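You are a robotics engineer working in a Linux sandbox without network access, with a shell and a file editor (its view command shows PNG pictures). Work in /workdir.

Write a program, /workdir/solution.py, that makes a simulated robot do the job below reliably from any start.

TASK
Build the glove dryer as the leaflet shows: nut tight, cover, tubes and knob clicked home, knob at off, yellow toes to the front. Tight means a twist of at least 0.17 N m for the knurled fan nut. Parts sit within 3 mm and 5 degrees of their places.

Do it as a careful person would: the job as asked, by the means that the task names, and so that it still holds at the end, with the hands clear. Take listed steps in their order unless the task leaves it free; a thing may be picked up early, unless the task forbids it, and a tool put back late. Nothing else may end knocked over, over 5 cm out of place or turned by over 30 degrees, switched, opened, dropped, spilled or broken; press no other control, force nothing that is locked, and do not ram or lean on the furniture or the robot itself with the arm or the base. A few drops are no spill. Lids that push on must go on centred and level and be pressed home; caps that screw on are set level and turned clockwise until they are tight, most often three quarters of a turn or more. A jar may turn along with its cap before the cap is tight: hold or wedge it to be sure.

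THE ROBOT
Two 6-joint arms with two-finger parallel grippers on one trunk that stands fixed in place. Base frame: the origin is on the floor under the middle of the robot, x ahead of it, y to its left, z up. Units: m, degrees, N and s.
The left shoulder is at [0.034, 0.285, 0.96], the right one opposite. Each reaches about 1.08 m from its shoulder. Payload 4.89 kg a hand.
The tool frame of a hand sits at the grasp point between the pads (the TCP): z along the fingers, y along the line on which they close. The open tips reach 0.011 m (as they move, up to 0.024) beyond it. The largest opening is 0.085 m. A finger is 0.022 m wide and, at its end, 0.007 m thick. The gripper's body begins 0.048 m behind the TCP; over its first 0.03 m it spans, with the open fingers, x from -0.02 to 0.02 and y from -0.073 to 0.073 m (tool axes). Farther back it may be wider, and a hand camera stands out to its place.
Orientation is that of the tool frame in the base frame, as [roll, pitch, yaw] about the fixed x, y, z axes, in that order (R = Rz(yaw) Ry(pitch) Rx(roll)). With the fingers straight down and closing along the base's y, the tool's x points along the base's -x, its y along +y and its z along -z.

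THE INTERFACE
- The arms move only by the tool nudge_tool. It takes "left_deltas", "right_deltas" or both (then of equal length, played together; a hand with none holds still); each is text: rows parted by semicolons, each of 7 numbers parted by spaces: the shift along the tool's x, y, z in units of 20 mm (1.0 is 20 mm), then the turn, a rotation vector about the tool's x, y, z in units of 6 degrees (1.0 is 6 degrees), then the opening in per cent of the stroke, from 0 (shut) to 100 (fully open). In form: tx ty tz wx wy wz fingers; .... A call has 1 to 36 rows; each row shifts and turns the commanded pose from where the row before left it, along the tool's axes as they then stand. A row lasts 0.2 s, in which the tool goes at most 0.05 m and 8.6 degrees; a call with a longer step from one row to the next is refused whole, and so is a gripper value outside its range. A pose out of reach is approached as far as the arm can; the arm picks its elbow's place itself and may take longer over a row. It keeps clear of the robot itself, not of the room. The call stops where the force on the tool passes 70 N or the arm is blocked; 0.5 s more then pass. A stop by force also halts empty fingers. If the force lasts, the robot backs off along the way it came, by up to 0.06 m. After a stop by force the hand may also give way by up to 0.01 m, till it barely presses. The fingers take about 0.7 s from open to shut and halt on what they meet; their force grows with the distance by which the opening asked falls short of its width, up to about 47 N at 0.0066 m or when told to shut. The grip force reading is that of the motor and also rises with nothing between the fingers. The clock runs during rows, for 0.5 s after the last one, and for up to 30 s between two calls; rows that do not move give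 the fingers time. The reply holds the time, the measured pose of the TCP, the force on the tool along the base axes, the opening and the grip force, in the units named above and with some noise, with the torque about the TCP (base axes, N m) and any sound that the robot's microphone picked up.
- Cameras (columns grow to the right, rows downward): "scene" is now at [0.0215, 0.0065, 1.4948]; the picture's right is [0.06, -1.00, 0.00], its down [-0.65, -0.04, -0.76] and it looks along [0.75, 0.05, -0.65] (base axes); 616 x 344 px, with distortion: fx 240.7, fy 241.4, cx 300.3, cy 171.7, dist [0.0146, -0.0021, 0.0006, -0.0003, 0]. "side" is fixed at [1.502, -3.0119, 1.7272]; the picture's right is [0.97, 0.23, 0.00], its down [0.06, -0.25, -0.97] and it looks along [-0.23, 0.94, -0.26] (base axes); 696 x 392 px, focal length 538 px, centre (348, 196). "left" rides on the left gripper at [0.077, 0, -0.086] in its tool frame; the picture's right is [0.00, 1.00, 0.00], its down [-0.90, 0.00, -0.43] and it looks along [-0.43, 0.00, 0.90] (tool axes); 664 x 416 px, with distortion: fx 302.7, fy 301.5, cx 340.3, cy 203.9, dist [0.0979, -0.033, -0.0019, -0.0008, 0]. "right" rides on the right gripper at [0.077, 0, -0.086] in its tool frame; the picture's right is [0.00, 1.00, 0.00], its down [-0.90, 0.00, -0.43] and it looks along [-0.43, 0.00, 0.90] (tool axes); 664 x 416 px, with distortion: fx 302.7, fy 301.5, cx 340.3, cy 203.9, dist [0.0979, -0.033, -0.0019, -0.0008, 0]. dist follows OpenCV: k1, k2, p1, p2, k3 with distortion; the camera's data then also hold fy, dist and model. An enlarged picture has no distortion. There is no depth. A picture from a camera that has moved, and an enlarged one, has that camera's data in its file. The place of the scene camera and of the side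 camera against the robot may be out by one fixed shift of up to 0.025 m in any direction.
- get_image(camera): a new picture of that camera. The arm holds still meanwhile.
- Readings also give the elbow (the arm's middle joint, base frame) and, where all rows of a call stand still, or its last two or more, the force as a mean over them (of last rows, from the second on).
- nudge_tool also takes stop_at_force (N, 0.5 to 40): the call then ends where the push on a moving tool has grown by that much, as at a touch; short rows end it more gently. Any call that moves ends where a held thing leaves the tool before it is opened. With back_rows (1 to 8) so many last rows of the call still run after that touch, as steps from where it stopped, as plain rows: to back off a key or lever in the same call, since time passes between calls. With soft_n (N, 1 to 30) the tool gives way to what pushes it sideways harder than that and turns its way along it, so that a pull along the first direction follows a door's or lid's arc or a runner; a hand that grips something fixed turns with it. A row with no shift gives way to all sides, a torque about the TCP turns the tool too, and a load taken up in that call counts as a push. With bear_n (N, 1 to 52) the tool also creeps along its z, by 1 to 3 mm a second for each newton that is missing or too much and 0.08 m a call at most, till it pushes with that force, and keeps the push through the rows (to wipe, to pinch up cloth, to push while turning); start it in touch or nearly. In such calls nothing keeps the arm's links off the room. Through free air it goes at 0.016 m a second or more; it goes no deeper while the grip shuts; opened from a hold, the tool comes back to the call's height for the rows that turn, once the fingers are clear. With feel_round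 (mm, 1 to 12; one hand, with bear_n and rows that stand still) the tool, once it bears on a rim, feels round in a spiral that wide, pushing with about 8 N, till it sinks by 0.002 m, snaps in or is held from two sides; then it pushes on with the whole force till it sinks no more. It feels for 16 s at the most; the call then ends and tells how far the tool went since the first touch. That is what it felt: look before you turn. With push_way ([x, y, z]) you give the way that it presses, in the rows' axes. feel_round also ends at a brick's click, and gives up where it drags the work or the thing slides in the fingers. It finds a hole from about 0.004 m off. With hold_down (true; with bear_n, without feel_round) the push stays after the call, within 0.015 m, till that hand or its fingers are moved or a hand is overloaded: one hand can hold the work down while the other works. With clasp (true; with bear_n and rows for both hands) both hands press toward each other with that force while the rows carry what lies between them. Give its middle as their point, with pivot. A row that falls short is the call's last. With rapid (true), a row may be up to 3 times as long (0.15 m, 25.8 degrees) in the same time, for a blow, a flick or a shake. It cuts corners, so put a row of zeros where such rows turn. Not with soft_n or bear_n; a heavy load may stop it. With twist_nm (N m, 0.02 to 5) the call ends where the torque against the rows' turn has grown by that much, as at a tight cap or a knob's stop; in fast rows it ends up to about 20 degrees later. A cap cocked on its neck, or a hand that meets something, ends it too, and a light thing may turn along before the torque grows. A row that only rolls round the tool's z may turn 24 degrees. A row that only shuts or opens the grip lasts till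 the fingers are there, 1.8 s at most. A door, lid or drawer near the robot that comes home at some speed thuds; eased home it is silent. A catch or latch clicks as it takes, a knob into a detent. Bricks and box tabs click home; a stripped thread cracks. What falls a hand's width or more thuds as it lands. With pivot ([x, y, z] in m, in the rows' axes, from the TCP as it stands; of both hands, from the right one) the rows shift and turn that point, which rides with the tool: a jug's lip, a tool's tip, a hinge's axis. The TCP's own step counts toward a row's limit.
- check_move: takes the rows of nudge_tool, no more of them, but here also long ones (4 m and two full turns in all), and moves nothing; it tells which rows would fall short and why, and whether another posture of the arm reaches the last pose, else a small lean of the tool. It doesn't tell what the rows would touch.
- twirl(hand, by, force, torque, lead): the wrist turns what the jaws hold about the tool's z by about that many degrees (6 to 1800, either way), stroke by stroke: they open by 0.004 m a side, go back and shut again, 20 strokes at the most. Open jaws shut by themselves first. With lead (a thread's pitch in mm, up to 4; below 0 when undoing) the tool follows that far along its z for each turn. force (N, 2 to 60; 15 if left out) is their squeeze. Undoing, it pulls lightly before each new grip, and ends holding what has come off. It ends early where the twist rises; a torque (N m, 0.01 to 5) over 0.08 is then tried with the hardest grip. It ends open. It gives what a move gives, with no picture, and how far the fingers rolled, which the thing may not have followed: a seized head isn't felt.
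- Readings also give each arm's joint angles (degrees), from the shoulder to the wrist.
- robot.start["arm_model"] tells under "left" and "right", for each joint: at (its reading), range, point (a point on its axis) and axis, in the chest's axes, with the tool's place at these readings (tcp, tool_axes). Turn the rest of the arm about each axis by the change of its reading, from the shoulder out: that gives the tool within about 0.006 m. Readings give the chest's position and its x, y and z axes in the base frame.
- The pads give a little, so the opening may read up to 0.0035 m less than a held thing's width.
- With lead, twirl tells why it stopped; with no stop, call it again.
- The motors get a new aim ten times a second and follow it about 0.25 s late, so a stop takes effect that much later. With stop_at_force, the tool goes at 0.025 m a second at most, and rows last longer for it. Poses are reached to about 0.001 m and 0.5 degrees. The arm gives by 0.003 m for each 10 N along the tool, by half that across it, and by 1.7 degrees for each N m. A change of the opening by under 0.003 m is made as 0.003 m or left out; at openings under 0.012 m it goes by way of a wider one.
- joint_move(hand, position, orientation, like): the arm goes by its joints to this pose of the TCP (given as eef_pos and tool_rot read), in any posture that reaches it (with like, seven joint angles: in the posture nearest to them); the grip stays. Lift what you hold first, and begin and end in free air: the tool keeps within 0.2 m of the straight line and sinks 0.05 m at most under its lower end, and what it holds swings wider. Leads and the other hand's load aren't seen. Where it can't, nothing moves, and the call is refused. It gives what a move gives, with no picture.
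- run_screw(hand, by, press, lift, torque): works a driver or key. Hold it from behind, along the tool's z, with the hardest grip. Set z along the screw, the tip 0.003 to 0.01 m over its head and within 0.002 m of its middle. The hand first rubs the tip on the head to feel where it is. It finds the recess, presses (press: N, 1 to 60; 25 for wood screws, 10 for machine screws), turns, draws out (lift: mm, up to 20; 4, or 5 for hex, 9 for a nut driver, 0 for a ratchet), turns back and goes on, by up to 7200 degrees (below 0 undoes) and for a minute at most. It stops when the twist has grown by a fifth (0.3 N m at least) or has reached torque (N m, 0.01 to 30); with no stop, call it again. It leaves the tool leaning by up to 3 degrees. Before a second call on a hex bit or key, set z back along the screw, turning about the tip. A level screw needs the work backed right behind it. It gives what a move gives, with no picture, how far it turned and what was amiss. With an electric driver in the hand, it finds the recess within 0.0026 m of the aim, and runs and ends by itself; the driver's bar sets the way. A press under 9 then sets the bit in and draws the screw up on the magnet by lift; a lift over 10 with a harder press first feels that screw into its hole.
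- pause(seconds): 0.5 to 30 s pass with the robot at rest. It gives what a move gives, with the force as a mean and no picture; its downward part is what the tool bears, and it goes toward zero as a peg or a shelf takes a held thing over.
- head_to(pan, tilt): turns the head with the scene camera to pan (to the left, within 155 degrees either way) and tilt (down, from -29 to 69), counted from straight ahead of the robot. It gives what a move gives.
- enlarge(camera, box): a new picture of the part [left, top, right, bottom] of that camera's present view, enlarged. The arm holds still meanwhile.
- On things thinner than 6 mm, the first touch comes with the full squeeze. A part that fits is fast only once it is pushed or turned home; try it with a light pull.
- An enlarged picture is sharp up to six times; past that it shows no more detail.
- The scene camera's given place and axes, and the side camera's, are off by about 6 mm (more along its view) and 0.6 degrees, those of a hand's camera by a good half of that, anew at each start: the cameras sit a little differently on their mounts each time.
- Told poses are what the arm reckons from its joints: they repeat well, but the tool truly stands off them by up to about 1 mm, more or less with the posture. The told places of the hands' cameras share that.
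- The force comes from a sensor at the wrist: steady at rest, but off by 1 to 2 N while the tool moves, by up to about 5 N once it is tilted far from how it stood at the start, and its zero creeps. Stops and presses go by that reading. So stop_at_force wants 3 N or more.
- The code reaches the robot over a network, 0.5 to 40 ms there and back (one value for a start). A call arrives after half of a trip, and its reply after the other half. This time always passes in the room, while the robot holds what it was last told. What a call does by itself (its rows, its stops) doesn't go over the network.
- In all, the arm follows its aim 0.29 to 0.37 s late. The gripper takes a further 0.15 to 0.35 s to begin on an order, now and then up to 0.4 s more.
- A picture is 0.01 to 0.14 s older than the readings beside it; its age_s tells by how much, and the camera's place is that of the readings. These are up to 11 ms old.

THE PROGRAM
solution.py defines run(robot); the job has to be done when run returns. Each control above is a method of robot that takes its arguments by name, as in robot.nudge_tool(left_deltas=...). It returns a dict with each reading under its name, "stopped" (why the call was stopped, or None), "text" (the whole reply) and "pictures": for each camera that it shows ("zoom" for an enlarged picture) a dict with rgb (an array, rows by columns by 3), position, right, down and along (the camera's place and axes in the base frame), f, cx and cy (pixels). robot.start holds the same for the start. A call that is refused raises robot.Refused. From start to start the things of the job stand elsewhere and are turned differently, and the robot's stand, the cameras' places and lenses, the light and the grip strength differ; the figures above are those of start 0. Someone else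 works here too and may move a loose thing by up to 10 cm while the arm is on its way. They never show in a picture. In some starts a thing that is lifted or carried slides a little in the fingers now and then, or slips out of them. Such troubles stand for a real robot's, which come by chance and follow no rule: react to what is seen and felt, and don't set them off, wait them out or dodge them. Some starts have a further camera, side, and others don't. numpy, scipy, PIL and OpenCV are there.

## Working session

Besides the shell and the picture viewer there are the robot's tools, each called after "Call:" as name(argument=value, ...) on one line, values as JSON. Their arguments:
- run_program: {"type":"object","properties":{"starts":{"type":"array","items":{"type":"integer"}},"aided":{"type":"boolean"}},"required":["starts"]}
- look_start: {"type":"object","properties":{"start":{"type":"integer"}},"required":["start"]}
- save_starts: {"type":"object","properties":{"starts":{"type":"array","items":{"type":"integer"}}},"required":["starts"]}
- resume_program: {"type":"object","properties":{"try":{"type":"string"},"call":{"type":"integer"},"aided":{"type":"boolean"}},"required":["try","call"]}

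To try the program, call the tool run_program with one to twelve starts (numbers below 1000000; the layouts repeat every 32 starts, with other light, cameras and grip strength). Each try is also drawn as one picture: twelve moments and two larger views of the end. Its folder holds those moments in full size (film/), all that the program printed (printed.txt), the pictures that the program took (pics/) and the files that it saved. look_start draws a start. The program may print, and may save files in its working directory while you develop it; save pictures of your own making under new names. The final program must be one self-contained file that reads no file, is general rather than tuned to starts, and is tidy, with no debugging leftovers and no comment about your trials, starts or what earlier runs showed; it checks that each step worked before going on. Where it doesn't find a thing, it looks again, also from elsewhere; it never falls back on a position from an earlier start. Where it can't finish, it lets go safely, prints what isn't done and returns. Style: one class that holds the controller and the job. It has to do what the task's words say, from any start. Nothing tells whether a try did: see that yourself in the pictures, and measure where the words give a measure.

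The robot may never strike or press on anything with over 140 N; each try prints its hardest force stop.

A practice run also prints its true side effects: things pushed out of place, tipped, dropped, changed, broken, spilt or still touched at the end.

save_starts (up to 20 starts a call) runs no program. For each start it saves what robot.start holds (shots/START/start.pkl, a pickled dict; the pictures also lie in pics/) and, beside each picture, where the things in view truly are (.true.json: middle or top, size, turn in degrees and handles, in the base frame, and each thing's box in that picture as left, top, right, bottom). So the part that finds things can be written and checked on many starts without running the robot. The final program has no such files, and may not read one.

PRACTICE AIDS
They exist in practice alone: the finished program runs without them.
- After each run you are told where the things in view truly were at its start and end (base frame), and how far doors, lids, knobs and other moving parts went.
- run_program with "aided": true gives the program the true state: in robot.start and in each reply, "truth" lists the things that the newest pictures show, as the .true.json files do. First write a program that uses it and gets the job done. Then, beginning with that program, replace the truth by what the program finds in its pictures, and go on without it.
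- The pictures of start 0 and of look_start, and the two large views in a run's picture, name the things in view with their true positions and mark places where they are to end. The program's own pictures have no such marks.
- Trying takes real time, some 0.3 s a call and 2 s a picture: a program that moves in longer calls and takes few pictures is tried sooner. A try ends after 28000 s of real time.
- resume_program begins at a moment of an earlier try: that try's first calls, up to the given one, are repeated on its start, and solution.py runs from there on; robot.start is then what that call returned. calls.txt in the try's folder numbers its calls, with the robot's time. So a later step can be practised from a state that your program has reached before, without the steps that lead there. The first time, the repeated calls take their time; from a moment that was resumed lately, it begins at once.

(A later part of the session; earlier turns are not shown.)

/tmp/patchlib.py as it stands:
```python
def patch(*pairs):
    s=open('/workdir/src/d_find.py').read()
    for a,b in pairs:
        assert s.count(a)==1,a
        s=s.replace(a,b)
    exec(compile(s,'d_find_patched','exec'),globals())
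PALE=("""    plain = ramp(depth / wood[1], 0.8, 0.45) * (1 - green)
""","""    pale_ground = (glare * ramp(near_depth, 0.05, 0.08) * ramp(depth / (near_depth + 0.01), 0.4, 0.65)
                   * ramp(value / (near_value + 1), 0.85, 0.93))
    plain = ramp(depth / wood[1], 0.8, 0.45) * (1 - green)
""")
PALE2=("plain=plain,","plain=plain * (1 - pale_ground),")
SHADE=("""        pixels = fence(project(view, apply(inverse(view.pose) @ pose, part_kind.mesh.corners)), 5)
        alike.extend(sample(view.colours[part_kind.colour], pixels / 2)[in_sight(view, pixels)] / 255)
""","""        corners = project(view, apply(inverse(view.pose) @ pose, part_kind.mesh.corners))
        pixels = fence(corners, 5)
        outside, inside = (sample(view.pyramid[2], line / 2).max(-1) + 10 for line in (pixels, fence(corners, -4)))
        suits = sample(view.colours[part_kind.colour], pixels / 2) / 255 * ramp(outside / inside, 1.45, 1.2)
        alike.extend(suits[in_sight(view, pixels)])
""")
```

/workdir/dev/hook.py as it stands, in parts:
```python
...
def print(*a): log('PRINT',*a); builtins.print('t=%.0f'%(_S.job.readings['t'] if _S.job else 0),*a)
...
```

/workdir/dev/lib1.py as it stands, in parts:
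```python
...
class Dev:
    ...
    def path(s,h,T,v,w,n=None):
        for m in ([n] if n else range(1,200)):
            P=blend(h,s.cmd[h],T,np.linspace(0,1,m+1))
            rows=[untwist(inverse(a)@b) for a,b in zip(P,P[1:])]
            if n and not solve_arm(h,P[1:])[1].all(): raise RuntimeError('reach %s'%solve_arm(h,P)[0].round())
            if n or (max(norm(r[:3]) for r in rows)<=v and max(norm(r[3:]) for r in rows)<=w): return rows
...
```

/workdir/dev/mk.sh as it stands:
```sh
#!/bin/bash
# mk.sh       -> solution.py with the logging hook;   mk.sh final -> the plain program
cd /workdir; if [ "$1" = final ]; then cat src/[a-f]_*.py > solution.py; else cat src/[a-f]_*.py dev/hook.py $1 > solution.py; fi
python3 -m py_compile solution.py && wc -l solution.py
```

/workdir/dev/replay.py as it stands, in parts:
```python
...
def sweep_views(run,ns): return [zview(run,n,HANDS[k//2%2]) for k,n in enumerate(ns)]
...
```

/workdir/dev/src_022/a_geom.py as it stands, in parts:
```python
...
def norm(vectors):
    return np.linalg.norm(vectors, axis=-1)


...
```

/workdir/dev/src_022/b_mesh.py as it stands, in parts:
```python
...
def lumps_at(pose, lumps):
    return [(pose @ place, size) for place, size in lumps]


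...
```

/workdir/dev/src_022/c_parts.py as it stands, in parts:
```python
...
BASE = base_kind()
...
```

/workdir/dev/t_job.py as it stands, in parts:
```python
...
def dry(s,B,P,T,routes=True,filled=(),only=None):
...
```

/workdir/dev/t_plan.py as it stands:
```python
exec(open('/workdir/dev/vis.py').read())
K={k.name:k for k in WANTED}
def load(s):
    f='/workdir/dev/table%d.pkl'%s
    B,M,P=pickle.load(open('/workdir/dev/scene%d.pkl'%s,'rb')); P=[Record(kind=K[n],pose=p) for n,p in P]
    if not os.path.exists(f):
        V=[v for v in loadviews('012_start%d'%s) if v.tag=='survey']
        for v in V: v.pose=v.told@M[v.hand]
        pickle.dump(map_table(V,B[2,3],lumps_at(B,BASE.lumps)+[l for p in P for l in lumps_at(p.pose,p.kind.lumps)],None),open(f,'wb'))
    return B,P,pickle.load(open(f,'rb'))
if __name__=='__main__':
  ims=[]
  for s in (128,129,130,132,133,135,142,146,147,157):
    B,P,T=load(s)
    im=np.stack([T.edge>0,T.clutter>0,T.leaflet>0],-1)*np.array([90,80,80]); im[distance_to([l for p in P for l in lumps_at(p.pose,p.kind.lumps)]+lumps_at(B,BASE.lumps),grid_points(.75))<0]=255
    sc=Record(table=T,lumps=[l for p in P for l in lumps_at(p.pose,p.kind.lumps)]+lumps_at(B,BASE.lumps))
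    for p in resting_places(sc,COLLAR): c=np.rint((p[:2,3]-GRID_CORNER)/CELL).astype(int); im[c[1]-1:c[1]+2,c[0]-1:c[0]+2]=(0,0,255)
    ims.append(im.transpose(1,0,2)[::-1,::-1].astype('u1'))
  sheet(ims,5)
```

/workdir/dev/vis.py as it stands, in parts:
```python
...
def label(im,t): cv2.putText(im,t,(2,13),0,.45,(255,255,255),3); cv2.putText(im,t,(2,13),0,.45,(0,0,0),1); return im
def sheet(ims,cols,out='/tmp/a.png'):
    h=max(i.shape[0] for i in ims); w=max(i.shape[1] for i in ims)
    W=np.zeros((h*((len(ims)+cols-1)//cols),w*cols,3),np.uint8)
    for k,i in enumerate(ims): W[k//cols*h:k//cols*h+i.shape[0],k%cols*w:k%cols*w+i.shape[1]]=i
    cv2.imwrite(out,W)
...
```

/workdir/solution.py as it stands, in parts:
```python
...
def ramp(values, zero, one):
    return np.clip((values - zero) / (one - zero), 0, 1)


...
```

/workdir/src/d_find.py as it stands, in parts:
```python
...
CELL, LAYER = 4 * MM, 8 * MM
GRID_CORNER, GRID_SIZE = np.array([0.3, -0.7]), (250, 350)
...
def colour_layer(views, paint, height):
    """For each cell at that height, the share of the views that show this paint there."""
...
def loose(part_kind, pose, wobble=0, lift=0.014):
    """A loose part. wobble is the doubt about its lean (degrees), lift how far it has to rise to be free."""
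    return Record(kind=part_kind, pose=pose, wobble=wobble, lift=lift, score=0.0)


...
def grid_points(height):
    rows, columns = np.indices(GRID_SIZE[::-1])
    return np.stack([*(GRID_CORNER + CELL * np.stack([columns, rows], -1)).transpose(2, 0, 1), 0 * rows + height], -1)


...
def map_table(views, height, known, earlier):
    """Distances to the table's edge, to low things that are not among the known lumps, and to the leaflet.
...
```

```bash
cd /workdir && cat > dev/b_job.py <<'EOF'
# dry run of the planner on benchmark scenes: b_job.py TAG start...
exec(open('/workdir/dev/t_job.py').read().rsplit("if __name__",1)[0])
for s in sys.argv[2:]:
    d=pickle.load(open(f'/workdir/dev/bench/{s}.{sys.argv[1]}','rb')); S,B,M=pickle.load(open(f'/workdir/dev/bench/{d["run"]}.cal','rb'))
    T=Record(height=B[2,3],**{k:d[k].astype(np.float32) for k in('edge','leaflet','clutter')})
    dry(s,B,[loose(K[c['kind']],c['pose']) for c in d['c'] if c['found']],T)
EOF
(timeout 560 python3 dev/b_job.py new 1340 144 1337 & timeout 560 python3 dev/b_job.py new 220 1328 145; wait) 2>&1 | cut -c1-600
cat > /tmp/m2.py <<'EOF'
exec(open('/workdir/dev/replay.py').read())
ims=[]
for run,k in (('025_start1340',0),('025_start1340',1),('025_start1340',2),('019_start190',0)):
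    S,B,M=pickle.load(open(f'/workdir/dev/bench/{run}.cal','rb')); V=sweep_views(run,S[k])
    for v in V:
        v.pose=v.told@M[v.hand]; v.colours['pale']=v.colours['plain']-v.colours['plain_apart']
        for c in range(3): v.colours['c%d'%c]=np.ascontiguousarray(v.pyramid[2][...,2-c])
    f=lambda p:np.ascontiguousarray((colour_layer(V,p,B[2,3])*255).astype(np.uint8).T[::-1,::-1])
    ims+=[np.dstack([f('c%d'%c) for c in range(3)]),cv2.cvtColor(f('wood'),8),cv2.cvtColor(f('pale'),8)]
sheet(ims,3)
EOF
python3 /tmp/m2.py
```

```text
220 moves 22 t 51 filt~ w58 L0:0>0:0, coll~ w48 L0:0>0:0, coll w48 L60:11>60:4 R1:3/7.3, long~ w36 L20:0>20:0, glov~ w17 L0:0>0:0
1340 moves 20 t 92 coll~ w48 L0:0>0:0, 
  FAIL collar site 0.0 []
, long~ w36 L20:0>20:0, glov~ w17 L0:0>0:0
1328 moves 22 t 45 coll~ w48 L0:0>0:0, long_ w36 L0:0>0:0, glov~ w17 L10:0>10:0, boot~ w70 L30:1>30:1
145 moves 22 t 37 coll w48 R10:1>10:0 R1:14/6.2, coll~ w48 L0:0>0:0, long_ w36 L0:0>0:0, shor w36 L33:1>60:3, glov~ w44 L40:1>40:1, boot~ w43 L0:0>0:0
144 moves 22 t 45 coll~ w48 L0:0>0:0, long_ w36 L0:0>0:0, glov~ w17 L10:0>10:0, boot~ w70 L30:1>30:1
1337 moves 22 t 44 filt~ w58 L0:0>0:0, long~ w36 L20:1>20:0, shor~ w36 L0:0>0:0, glov w54 L20:0>20:0, boot~ w43 L10:0>10:0
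```

View /tmp/a.png

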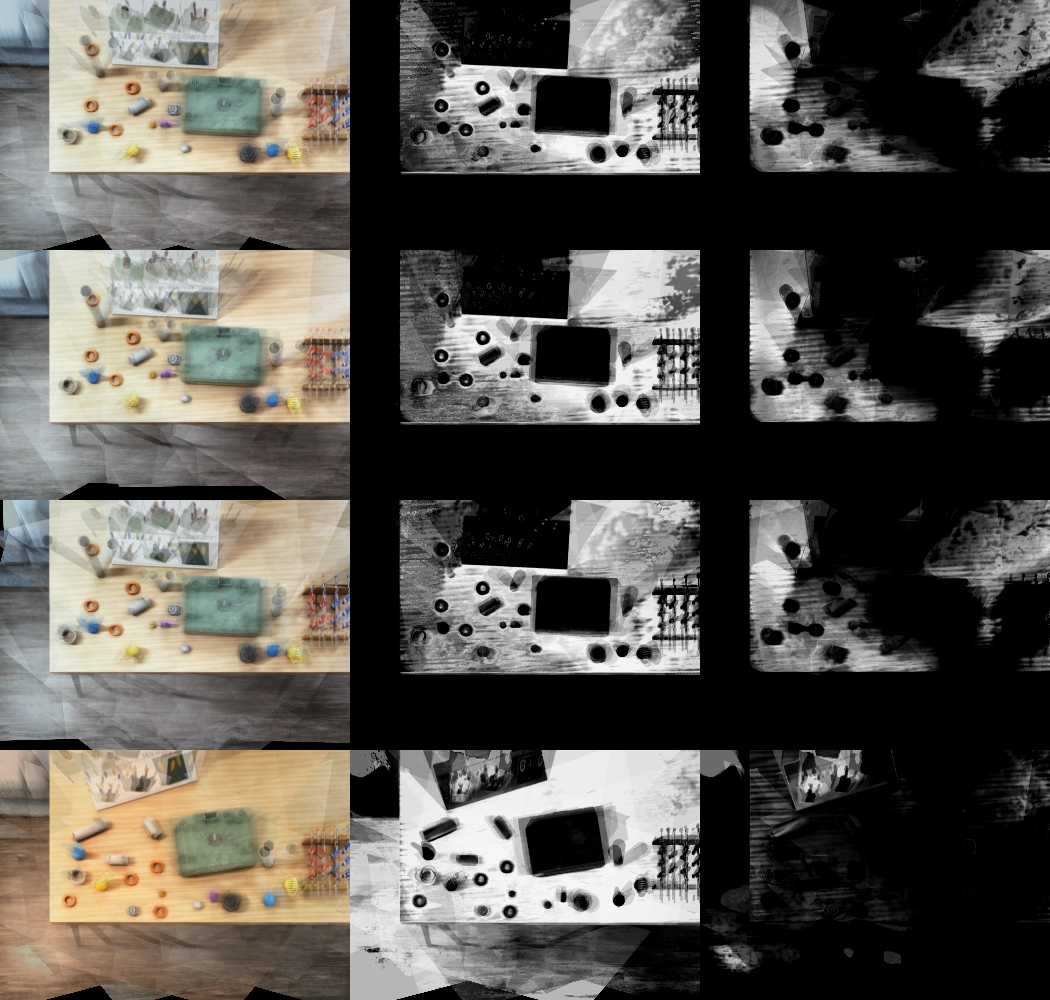

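```bash
cd /workdir && cat > dev/b_map.py <<'EOF'
# b_map.py TAG k n [patch]: table maps anew, with the parts of bench 'new'
exec(open('/workdir/dev/replay.py').read())
tag=sys.argv[1]; k,n=map(int,sys.argv[2:4])
for f in sys.argv[4:]: exec(open(f).read())
for f in sorted(glob.glob('/workdir/dev/bench/*.new'))[k::n]:
    d=pickle.load(open(f,'rb')); S,B,M=pickle.load(open(f'/workdir/dev/bench/{d["run"]}.cal','rb')); V=sweep_views(d['run'],S[0])
    for v in V: v.pose=v.told@M[v.hand]
    T=map_table(V,B[2,3],lumps_at(B,BASE.lumps)+[l for c in d['c'] if c['found'] for l in lumps_at(c['pose'],K[c['kind']].lumps)],None)
    d.update({k:getattr(T,k).astype(np.float16) for k in('edge','leaflet','clutter')}); pickle.dump(d,open(f[:-3]+tag,'wb'))
EOF
cat > dev/b_mapsum.py <<'EOF'
exec(open('/workdir/dev/vis.py').read())
tag=sys.argv[1]; R=[]
for f in glob.glob('/workdir/dev/bench/*.'+tag):
    a,b=(pickle.load(open(f.rsplit('.',1)[0]+'.'+t,'rb')) for t in('new',tag)); s=int(os.path.basename(f).split('.')[0])
    A,Bm=a['leaflet']<0,b['leaflet']<0; R.append((s,int((A&~Bm).sum()),int((Bm&~A).sum()),int(((b['edge']>0)&~(a['edge']>0)).sum()),int(((a['clutter']<0)&~(b['clutter']<0)&(grid_points(0)[...,1]<-.45)).sum()),a,b))
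for k,name in((1,'leaflet lost'),(2,'leaflet gained'),(3,'top gained'),(4,'clutter lost at right')): print(name,[(r[k],r[0]) for r in sorted(R,key=lambda r:-r[k])[:10]])
ims=[]
for s in dict.fromkeys([1340,190]+[r[0] for r in sorted(R,key=lambda r:-r[1])[:8]]+[r[0] for r in sorted(R,key=lambda r:-r[2])[:2]]):
  for d in [r for r in R if r[0]==s][0][-2:]:
    im=np.zeros((350,250,3),np.uint8); im[d['edge']>0]=(60,110,60); im[d['clutter']<0]=(255,255,255); im[d['leaflet']<0]=(0,0,255)
    for c in d['c']:
        if c['found']: cv2.circle(im,tuple(int(x) for x in (c['c'][:2]-GRID_CORNER)/CELL),4,(0,255,255),-1)
    ims.append(label(np.ascontiguousarray(im.transpose(1,0,2)[::-1,::-1][:190]),str(s)))
sheet(ims,4)
EOF
(cat /tmp/patchlib.py; cat <<'EOF'
patch(("                                washed_out))","                                np.maximum(washed_out, plain * pale_ground)))"))
EOF
) > /tmp/p3.py
(python3 dev/b_map.py p3 0 2 /tmp/p3.py & python3 dev/b_map.py p3 1 2 /tmp/p3.py; wait); python3 dev/b_mapsum.py p3
```

```text
leaflet lost [(8728, 1363), (5670, 1299), (4864, 1367), (3939, 1303), (2713, 136), (2317, 1302), (2166, 150), (1961, 187), (1820, 190), (1636, 194)]
leaflet gained [(2836, 151), (2406, 190), (421, 1340), (269, 1342), (11, 1361), (0, 1337), (0, 191), (0, 184), (0, 154), (0, 157)]
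top gained [(4165, 1340), (2468, 155), (2007, 1291), (840, 1342), (805, 151), (735, 1317), (608, 209), (577, 1344), (536, 1361), (534, 145)]
clutter lost at right [(595, 1340), (252, 1375), (233, 191), (216, 1317), (203, 1332), (183, 180), (147, 1309), (146, 1328), (117, 1339), (115, 159)]
```

View /tmp/a.png

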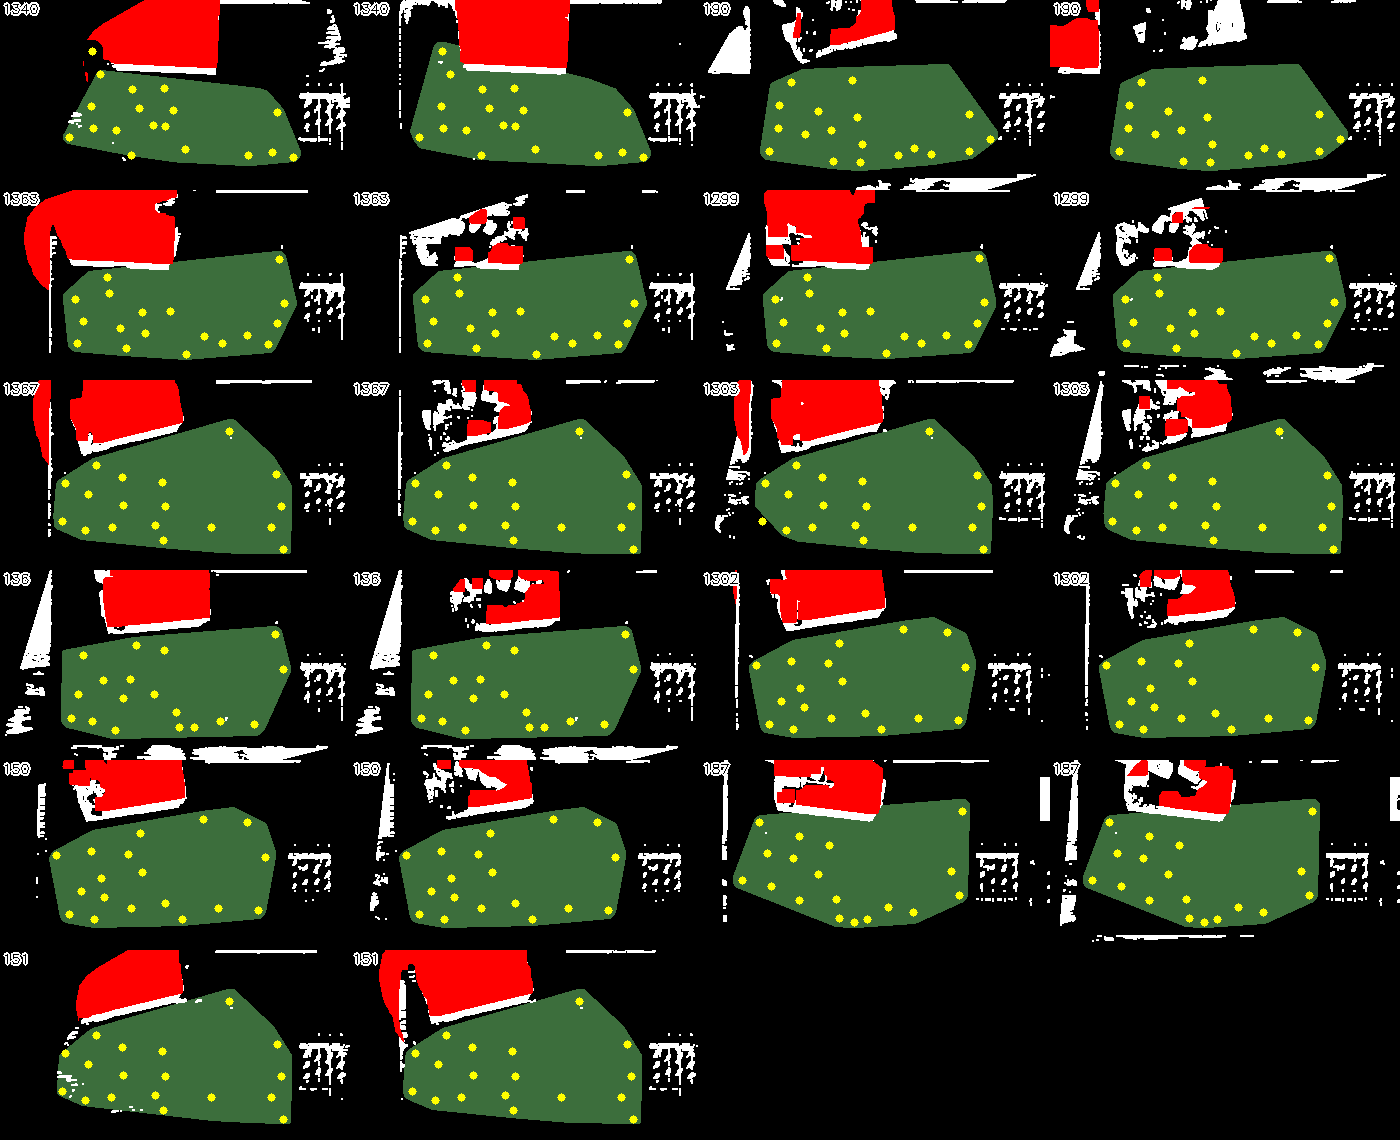

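```bash
cd /workdir && cmp solution.py dev/final_022.py && echo "solution.py = validated plain 022"
(cat /tmp/patchlib.py; cat <<'EOF'
patch(("                                washed_out))","                                np.maximum(washed_out, plain * pale_ground * unprinted)))"),
("    maps = dict(green=green,","    unprinted = ramp(cv2.erode(value, np.ones((25, 25))) / (near_value + 1), 0.7, 0.82)\n    maps = dict(green=green,"))
EOF
) > /tmp/p4.py
(python3 dev/b_map.py p4 0 2 /tmp/p4.py & python3 dev/b_map.py p4 1 2 /tmp/p4.py; wait); python3 dev/b_mapsum.py p4
```

```text
solution.py = validated plain 022
leaflet lost [(644, 1361), (439, 1291), (397, 1317), (376, 168), (317, 150), (287, 1340), (277, 1299), (262, 1346), (262, 1336), (210, 1367)]
leaflet gained [(3440, 151), (533, 1340), (335, 1342), (76, 1361), (1, 1291), (0, 187), (0, 1346), (0, 198), (0, 146), (0, 1315)]
top gained [(3830, 1340), (1339, 155), (860, 1291), (496, 1344), (380, 1303), (335, 145), (176, 173), (151, 1361), (144, 131), (129, 1315)]
clutter lost at right [(548, 1340), (195, 1317), (160, 1332), (146, 1309), (129, 1328), (110, 180), (93, 1291), (89, 191), (82, 1375), (71, 159)]
```

View /tmp/a.png

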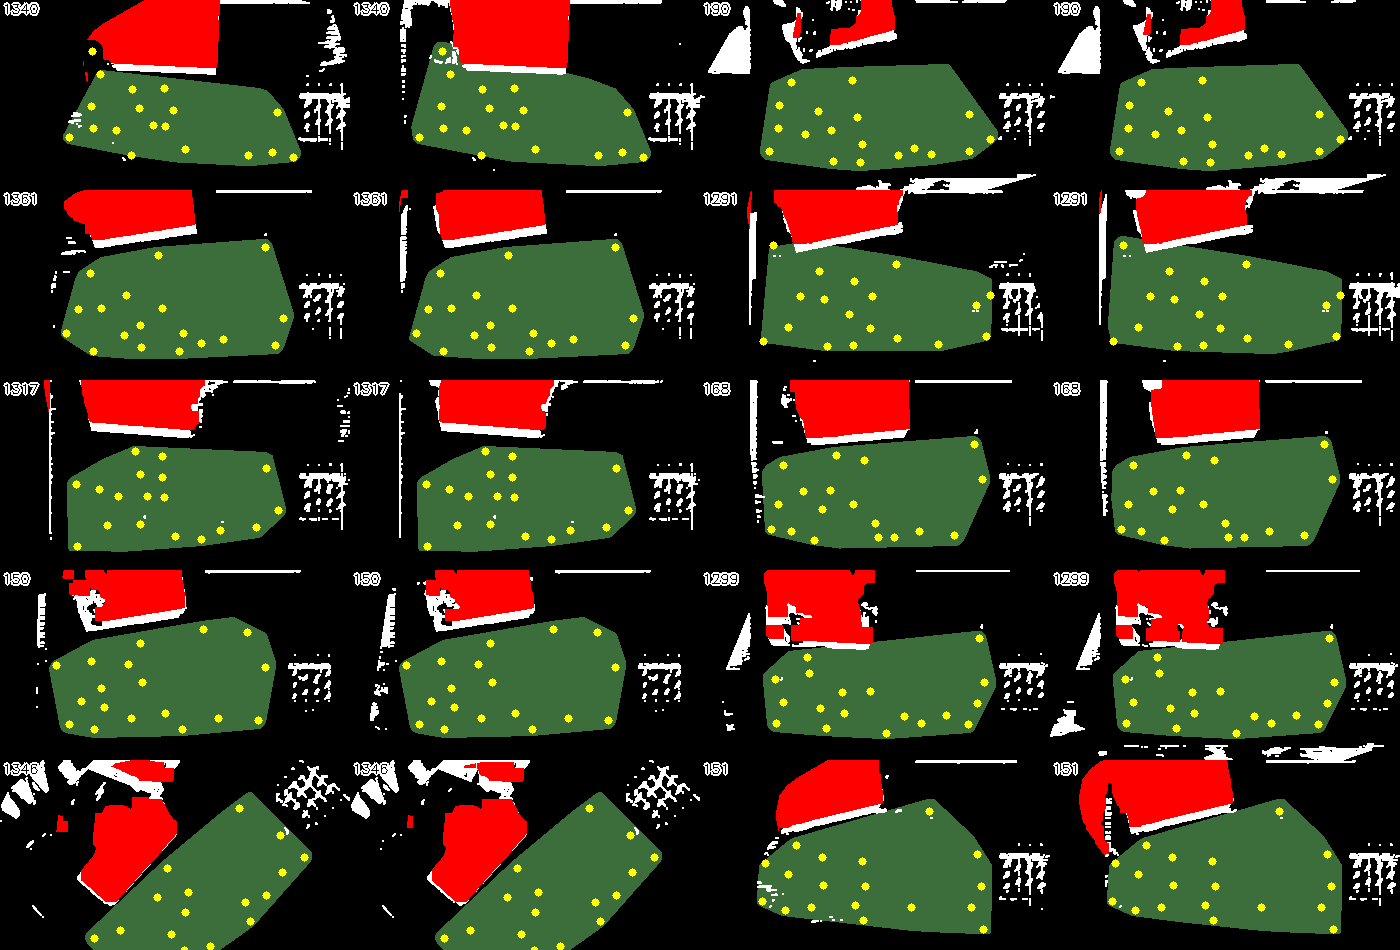

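```bash
cd /workdir && python3 - <<'EOF'
def sub(f,a,b):
    s=open(f).read(); assert s.count(a)==1,a; open(f,'w').write(s.replace(a,b))
d='src/d_find.py'
sub(d,"                                washed_out))","                                np.maximum(washed_out, plain * pale_ground * unprinted)))")
sub(d,"    maps = dict(green=green,","""    # In warm light the leaflet's paper is as pale as that, but it has dark print close by.
    unprinted = ramp(cv2.erode(value, np.ones((25, 25))) / (near_value + 1), 0.7, 0.82)
    maps = dict(green=green,""")
EOF
sed -n 20,64p src/d_find.py; awk 'length>120' src/*.py
(timeout 560 python3 dev/b_job.py p4 1340 1361 1291 1342 & timeout 560 python3 dev/b_job.py p4 151 155 1303 1344; wait) 2>&1 | cut -c1-400
```

```text
def colour_maps(rgb):
    """How well each pixel suits each paint (0 to 255), judged against the table's wood and the glare on it."""
    hue, depth, value = tones(rgb)
    woody = (np.abs(hue - 38) < 14) & (depth > 0.17) & (depth < 0.55) & (value > 130)
    wood = [38, 0.35, 200]
    if woody.mean() > 0.08:
        woody &= depth * value > 0.65 * np.percentile((depth * value)[woody], 90)
        wood = [np.median(channel[woody]) for channel in (hue, depth, value)]
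    near_hue, near_depth, near_value = tones(cv2.medianBlur(rgb, 61))
    glare = (near_value > wood[2] - 10) & (near_depth < wood[1]) & (np.abs(near_hue - wood[0] - 10) < 22)
    ground_hue = np.where(glare, np.maximum(near_hue, wood[0]), wood[0])
    ground_depth = np.where(glare, np.maximum(near_depth, 0.4 * wood[1]), wood[1])

    def hues(middle, half):
        return ramp(np.abs(wrap(hue - middle)), half + 3, half - 3)

    vivid = ramp(depth - ground_depth, 0.08, 0.22)
    green = hues(130, 55) * ramp(depth, 0.05, 0.11)
    blue = hues(212, 23) * ramp(depth, 0.15, 0.3)
    plain = ramp(depth / wood[1], 0.8, 0.45) * (1 - green)
    washed_out = glare * ramp(np.abs(depth - near_depth), 0.1, 0.05) * ramp(depth, 0.04, 0.08) * (value > 240)
    pale_ground = (glare * ramp(near_depth, 0.05, 0.08) * ramp(depth / (near_depth + 0.01), 0.4, 0.65)
                   * ramp(value / (near_value + 1), 0.85, 0.93))
    # In warm light the leaflet's paper is as pale as that, but it has dark print close by.
    unprinted = ramp(cv2.erode(value, np.ones((25, 25))) / (near_value + 1), 0.7, 0.82)
    maps = dict(green=green, blue=blue, plain=plain, plain_apart=plain * (1 - pale_ground),
                purple=hues(292, 42) * ramp(depth, 0.1, 0.2),
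                orange=hues((ground_hue - 1) / 2, (ground_hue - 1) / 2) * vivid,
                yellow=np.maximum(hues(wood[0] + 15, 20) * vivid,
                                  hues(wood[0] + 22, 12) * ramp(depth, 0.12, 0.25) * (1 - washed_out)),
                red=hues(0, 16) * ramp(depth, 0.1, 0.3),
                dark=ramp(value / wood[2], 0.6, 0.4) * ramp(depth, 0.5, 0.3) * (1 - green),
                wood=np.maximum(hues(wood[0], 14) * (1 - plain) * (1 - vivid) * ramp(value / wood[2], 0.3, 0.5),
                                np.maximum(washed_out, plain * pale_ground * unprinted)))
    maps["brass"] = np.maximum(maps["yellow"] + maps["orange"], ramp(rgb.min(-1), 190, 235)).clip(0, 1)
    return {paint: (255 * suits).astype(np.uint8) for paint, suits in maps.items()}


def search_map(view, paint):
    """The colour map in which a paint is searched for; the plain parts' one leaves out wood that glare makes pale."""
    return view.colours["plain_apart" if paint == "plain" else paint]


1340 moves 21 t 52 coll~ w48 L0:0>0:0, coll w48 L60:11>60:4 R1:3/7.4, long~ w36 L20:0>20:0, glov~ w17 L0:0>0:0
151 moves 23 t 55 boot~ w61 R42:3>42:1, coll~ w48 L0:0>0:0, long_ w36 R15:0>0:0, shor_ w36 L0:0>0:0, boot~ w43 L0:0>0:0
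155 moves 19 t 38 boot~ w44 L20:3>20:0
1361 moves 22 t 45 coll~ w48 L0:0>0:0, long_ w36 L0:0>0:0, shor w36 L33:1>60:3, glov~ w44 L40:1>40:1, boot~ w43 L0:0>0:0
1303 moves 22 t 49 boot~ w61 R42:3>42:1, coll~ w48 L0:0>0:0, long w36 R33:1>60:3, shor_ w36 L0:0>0:0, boot~ w43 L20:0>20:0
1291 moves 21 t 53 fan~ w41 R27:4>27:1, coll~ w48 L0:0>0:0, coll w48 L30:5>30:1, long_ w36 R18:5>18:0, shor w36 R25:1>70:4
1344 moves 23 t 43 coll~ w48 L0:0>0:0, coll~ w48 L0:0>0:0, long~ w36 L40:1>50:2, shor~ w36 L0:0>0:0, boot w43 R20:0>20:0 R1:4/6.1, boot~ w43 L0:0>0:0
1342 moves 21 t 41 filt~ w58 L0:0>0:0, long_ w36 L0:2>0:0, shor w36 L33:1>60:3, boot~ w43 L0:0>0:0, boot w41 R20:4>20:0
```

```bash
cd /workdir && (python3 dev/b_find.py v3 0 2 & python3 dev/b_find.py v3 1 2; wait); python3 dev/b_sum.py v3 | cut -c1-300
```

```text
Still running in the background as job /tmp/bash_jobs.1000/28d73bbe6c1a (pid 11935).
```

```bash
cat /tmp/bash_jobs.1000/28d73bbe6c1a/stdout /tmp/bash_jobs.1000/28d73bbe6c1a/stderr; cd /workdir; python3 - <<'EOF'
import pickle,glob,numpy as np
for f in sorted(glob.glob('dev/bench/*.old')):
    a,b=(pickle.load(open(f[:-3]+t,'rb')) for t in('old','v3'))
    A,B=([c for c in d['c'] if c['found']] for d in(a,b))
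    if len(B)<len(A): print(f,'FEWER')
    for c in B:
        m=[np.linalg.norm(c['c']-e['c']) for e in A if e['kind']==c['kind']]
        if not m or min(m)>.003: print(f[10:-4],c['kind'],c['c'].round(3),'%.2f'%c['score'],'%.0f mm'%(min(m)*1e3) if m else 'new')
EOF
cat dev/sum.sh
```

```text
===== v3 85 cpu 14.6
MISS ['142 boot nozzle no cand', '142 only 17']
WRONG ['188 collar 0.40 (1.10 0.33)', '220 collar 0.35 (1.10 0.33)', '1340 collar 0.38 (1.10 0.33)']
fan          med 0.79 low: 0.54[190 t1.0 s1.00] 0.62[149 t1.0 s0.92] 0.64[145 t1.0 s0.95] 0.68[169 t1.0 s1.00] | false: 0.18[144 0.78 -0.55] 0.15[1299 1.03 0.37] 0.14[133 1.09 -0.06]
filter       med 0.68 low: 0.40[144 t1.0 s0.75] 0.46[1340 t1.0 s0.78] 0.55[141 t1.0 s0.92] 0.55[140 t1.0 s0.99] | false: 0.30[194 1.12 -0.59] 0.28[162 1.12 -0.59] 0.23[1346 1.13 -0.59]
cartridge    med 0.59 low: 0.37[170 t1.0 s1.00] 0.45[154 t1.0 s1.00] 0.46[173 t1.0 s1.00] 0.46[197 t1.0 s1.00] | false: 
collar       med 0.63 low: 0.34[145 t1.0 s0.75] 0.35[145 t1.0 s0.80] 0.36[145 t1.0 s0.74] 0.38[209 t1.0 s0.75] | false: 0.17[1324 0.93 -0.53] 0.17[141 0.93 -0.53] 0.16[139 0.93 -0.53]
boot nozzle  med 0.68 low: 0.42[180 t1.0 s0.98] 0.45[1340 t1.0 s0.91] 0.46[145 t1.0 s0.99] 0.49[206 t1.0 s0.99] | false: 0.19[142 0.85 0.44] 0.06[190 1.20 0.02]
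glove nozzle med 0.63 low: 0.44[149 t1.0 s1.00] 0.45[190 t1.0 s1.00] 0.49[157 t1.0 s1.00] 0.52[144 t1.0 s1.00] | false: 0.23[194 1.11 0.66] 0.20[162 1.11 0.66] 0.20[1346 1.11 0.66]
fan nut      med 0.65 low: 0.54[169 t1.0 s1.00] 0.54[1340 t1.0 s0.99] 0.56[145 t1.0 s0.99] 0.57[190 t1.0 s0.99] | false: 0.34[144 0.75 -0.68] 0.31[1336 0.75 -0.66] 0.30[1346 1.07 -0.56]
cover        med 0.57 low: 0.46[145 t1.0 s0.99] 0.48[149 t1.0 s1.00] 0.50[138 t1.0 s0.97] 0.51[177 t1.0 s0.98] | false: 0.11[190 1.12 0.14] 0.11[170 1.13 0.15] 0.08[136 1.11 0.09]
knob         med 0.59 low: 0.45[144 t1.0 s0.95] 0.46[197 t1.0 s1.00] 0.46[149 t1.0 s1.00] 0.47[145 t1.0 s1.00] | false: 0.23[196 0.81 -0.64] 0.21[197 0.86 -0.64] 0.21[149 0.86 -0.64]
long tube    med 0.56 low: 0.34[184 t1.0 s1.00] 0.36[170 t1.0 s0.99] 0.38[1289 t1.0 s1.00] 0.38[1336 t1.0 s0.97] | false: 0.31[187 1.12 0.32] 0.28[1299 1.02 0.21] 0.27[1363 1.02 0.35]
short tube   med 0.58 low: 0.38[145 t1.0 s0.99] 0.41[1302 t1.0 s1.00] 0.42[170 t0.9 s1.00] 0.44[1302 t1.0 s0.99] | false: 0.31[1340 1.03 -0.13] 0.27[131 1.08 -0.10] 0.25[224 1.08 0.18]
1337 long tube [1.024 0.226 0.81 ] 0.42 613 mm
1340 filter [0.748 0.421 0.758] 0.46 new
1340 long tube [1.003 0.296 0.809] 0.41 722 mm
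185 long tube [1.025 0.227 0.809] 0.45 614 mm
#!/bin/bash
# sum.sh RUN : one-glance summary of each start of a run
for d in /workdir/runs/$1_start*; do echo "== ${d##*start} $(grep -h '^END' $d/log.txt | cut -d' ' -f2-) moves $(grep -c '^next_move' $d/log.txt) seatfail $(grep -c 'SEAT.*False miss' $d/log.txt) adjust $(grep -c '^ *adjust(' $d/log.txt) presshome $(grep -c '^ *press_home(' $d/log.txt) feel $(grep -c feel_round $d/log.txt) blocked $(grep -c "was blocked" $d/log.txt) thud $(grep -c 'heard.*thud' $d/log.txt)"; done
```

```bash
cd /workdir && rm -rf dev/src_026 && cp -r src dev/src_026 && dev/mk.sh
```

```text
2249 solution.py
```

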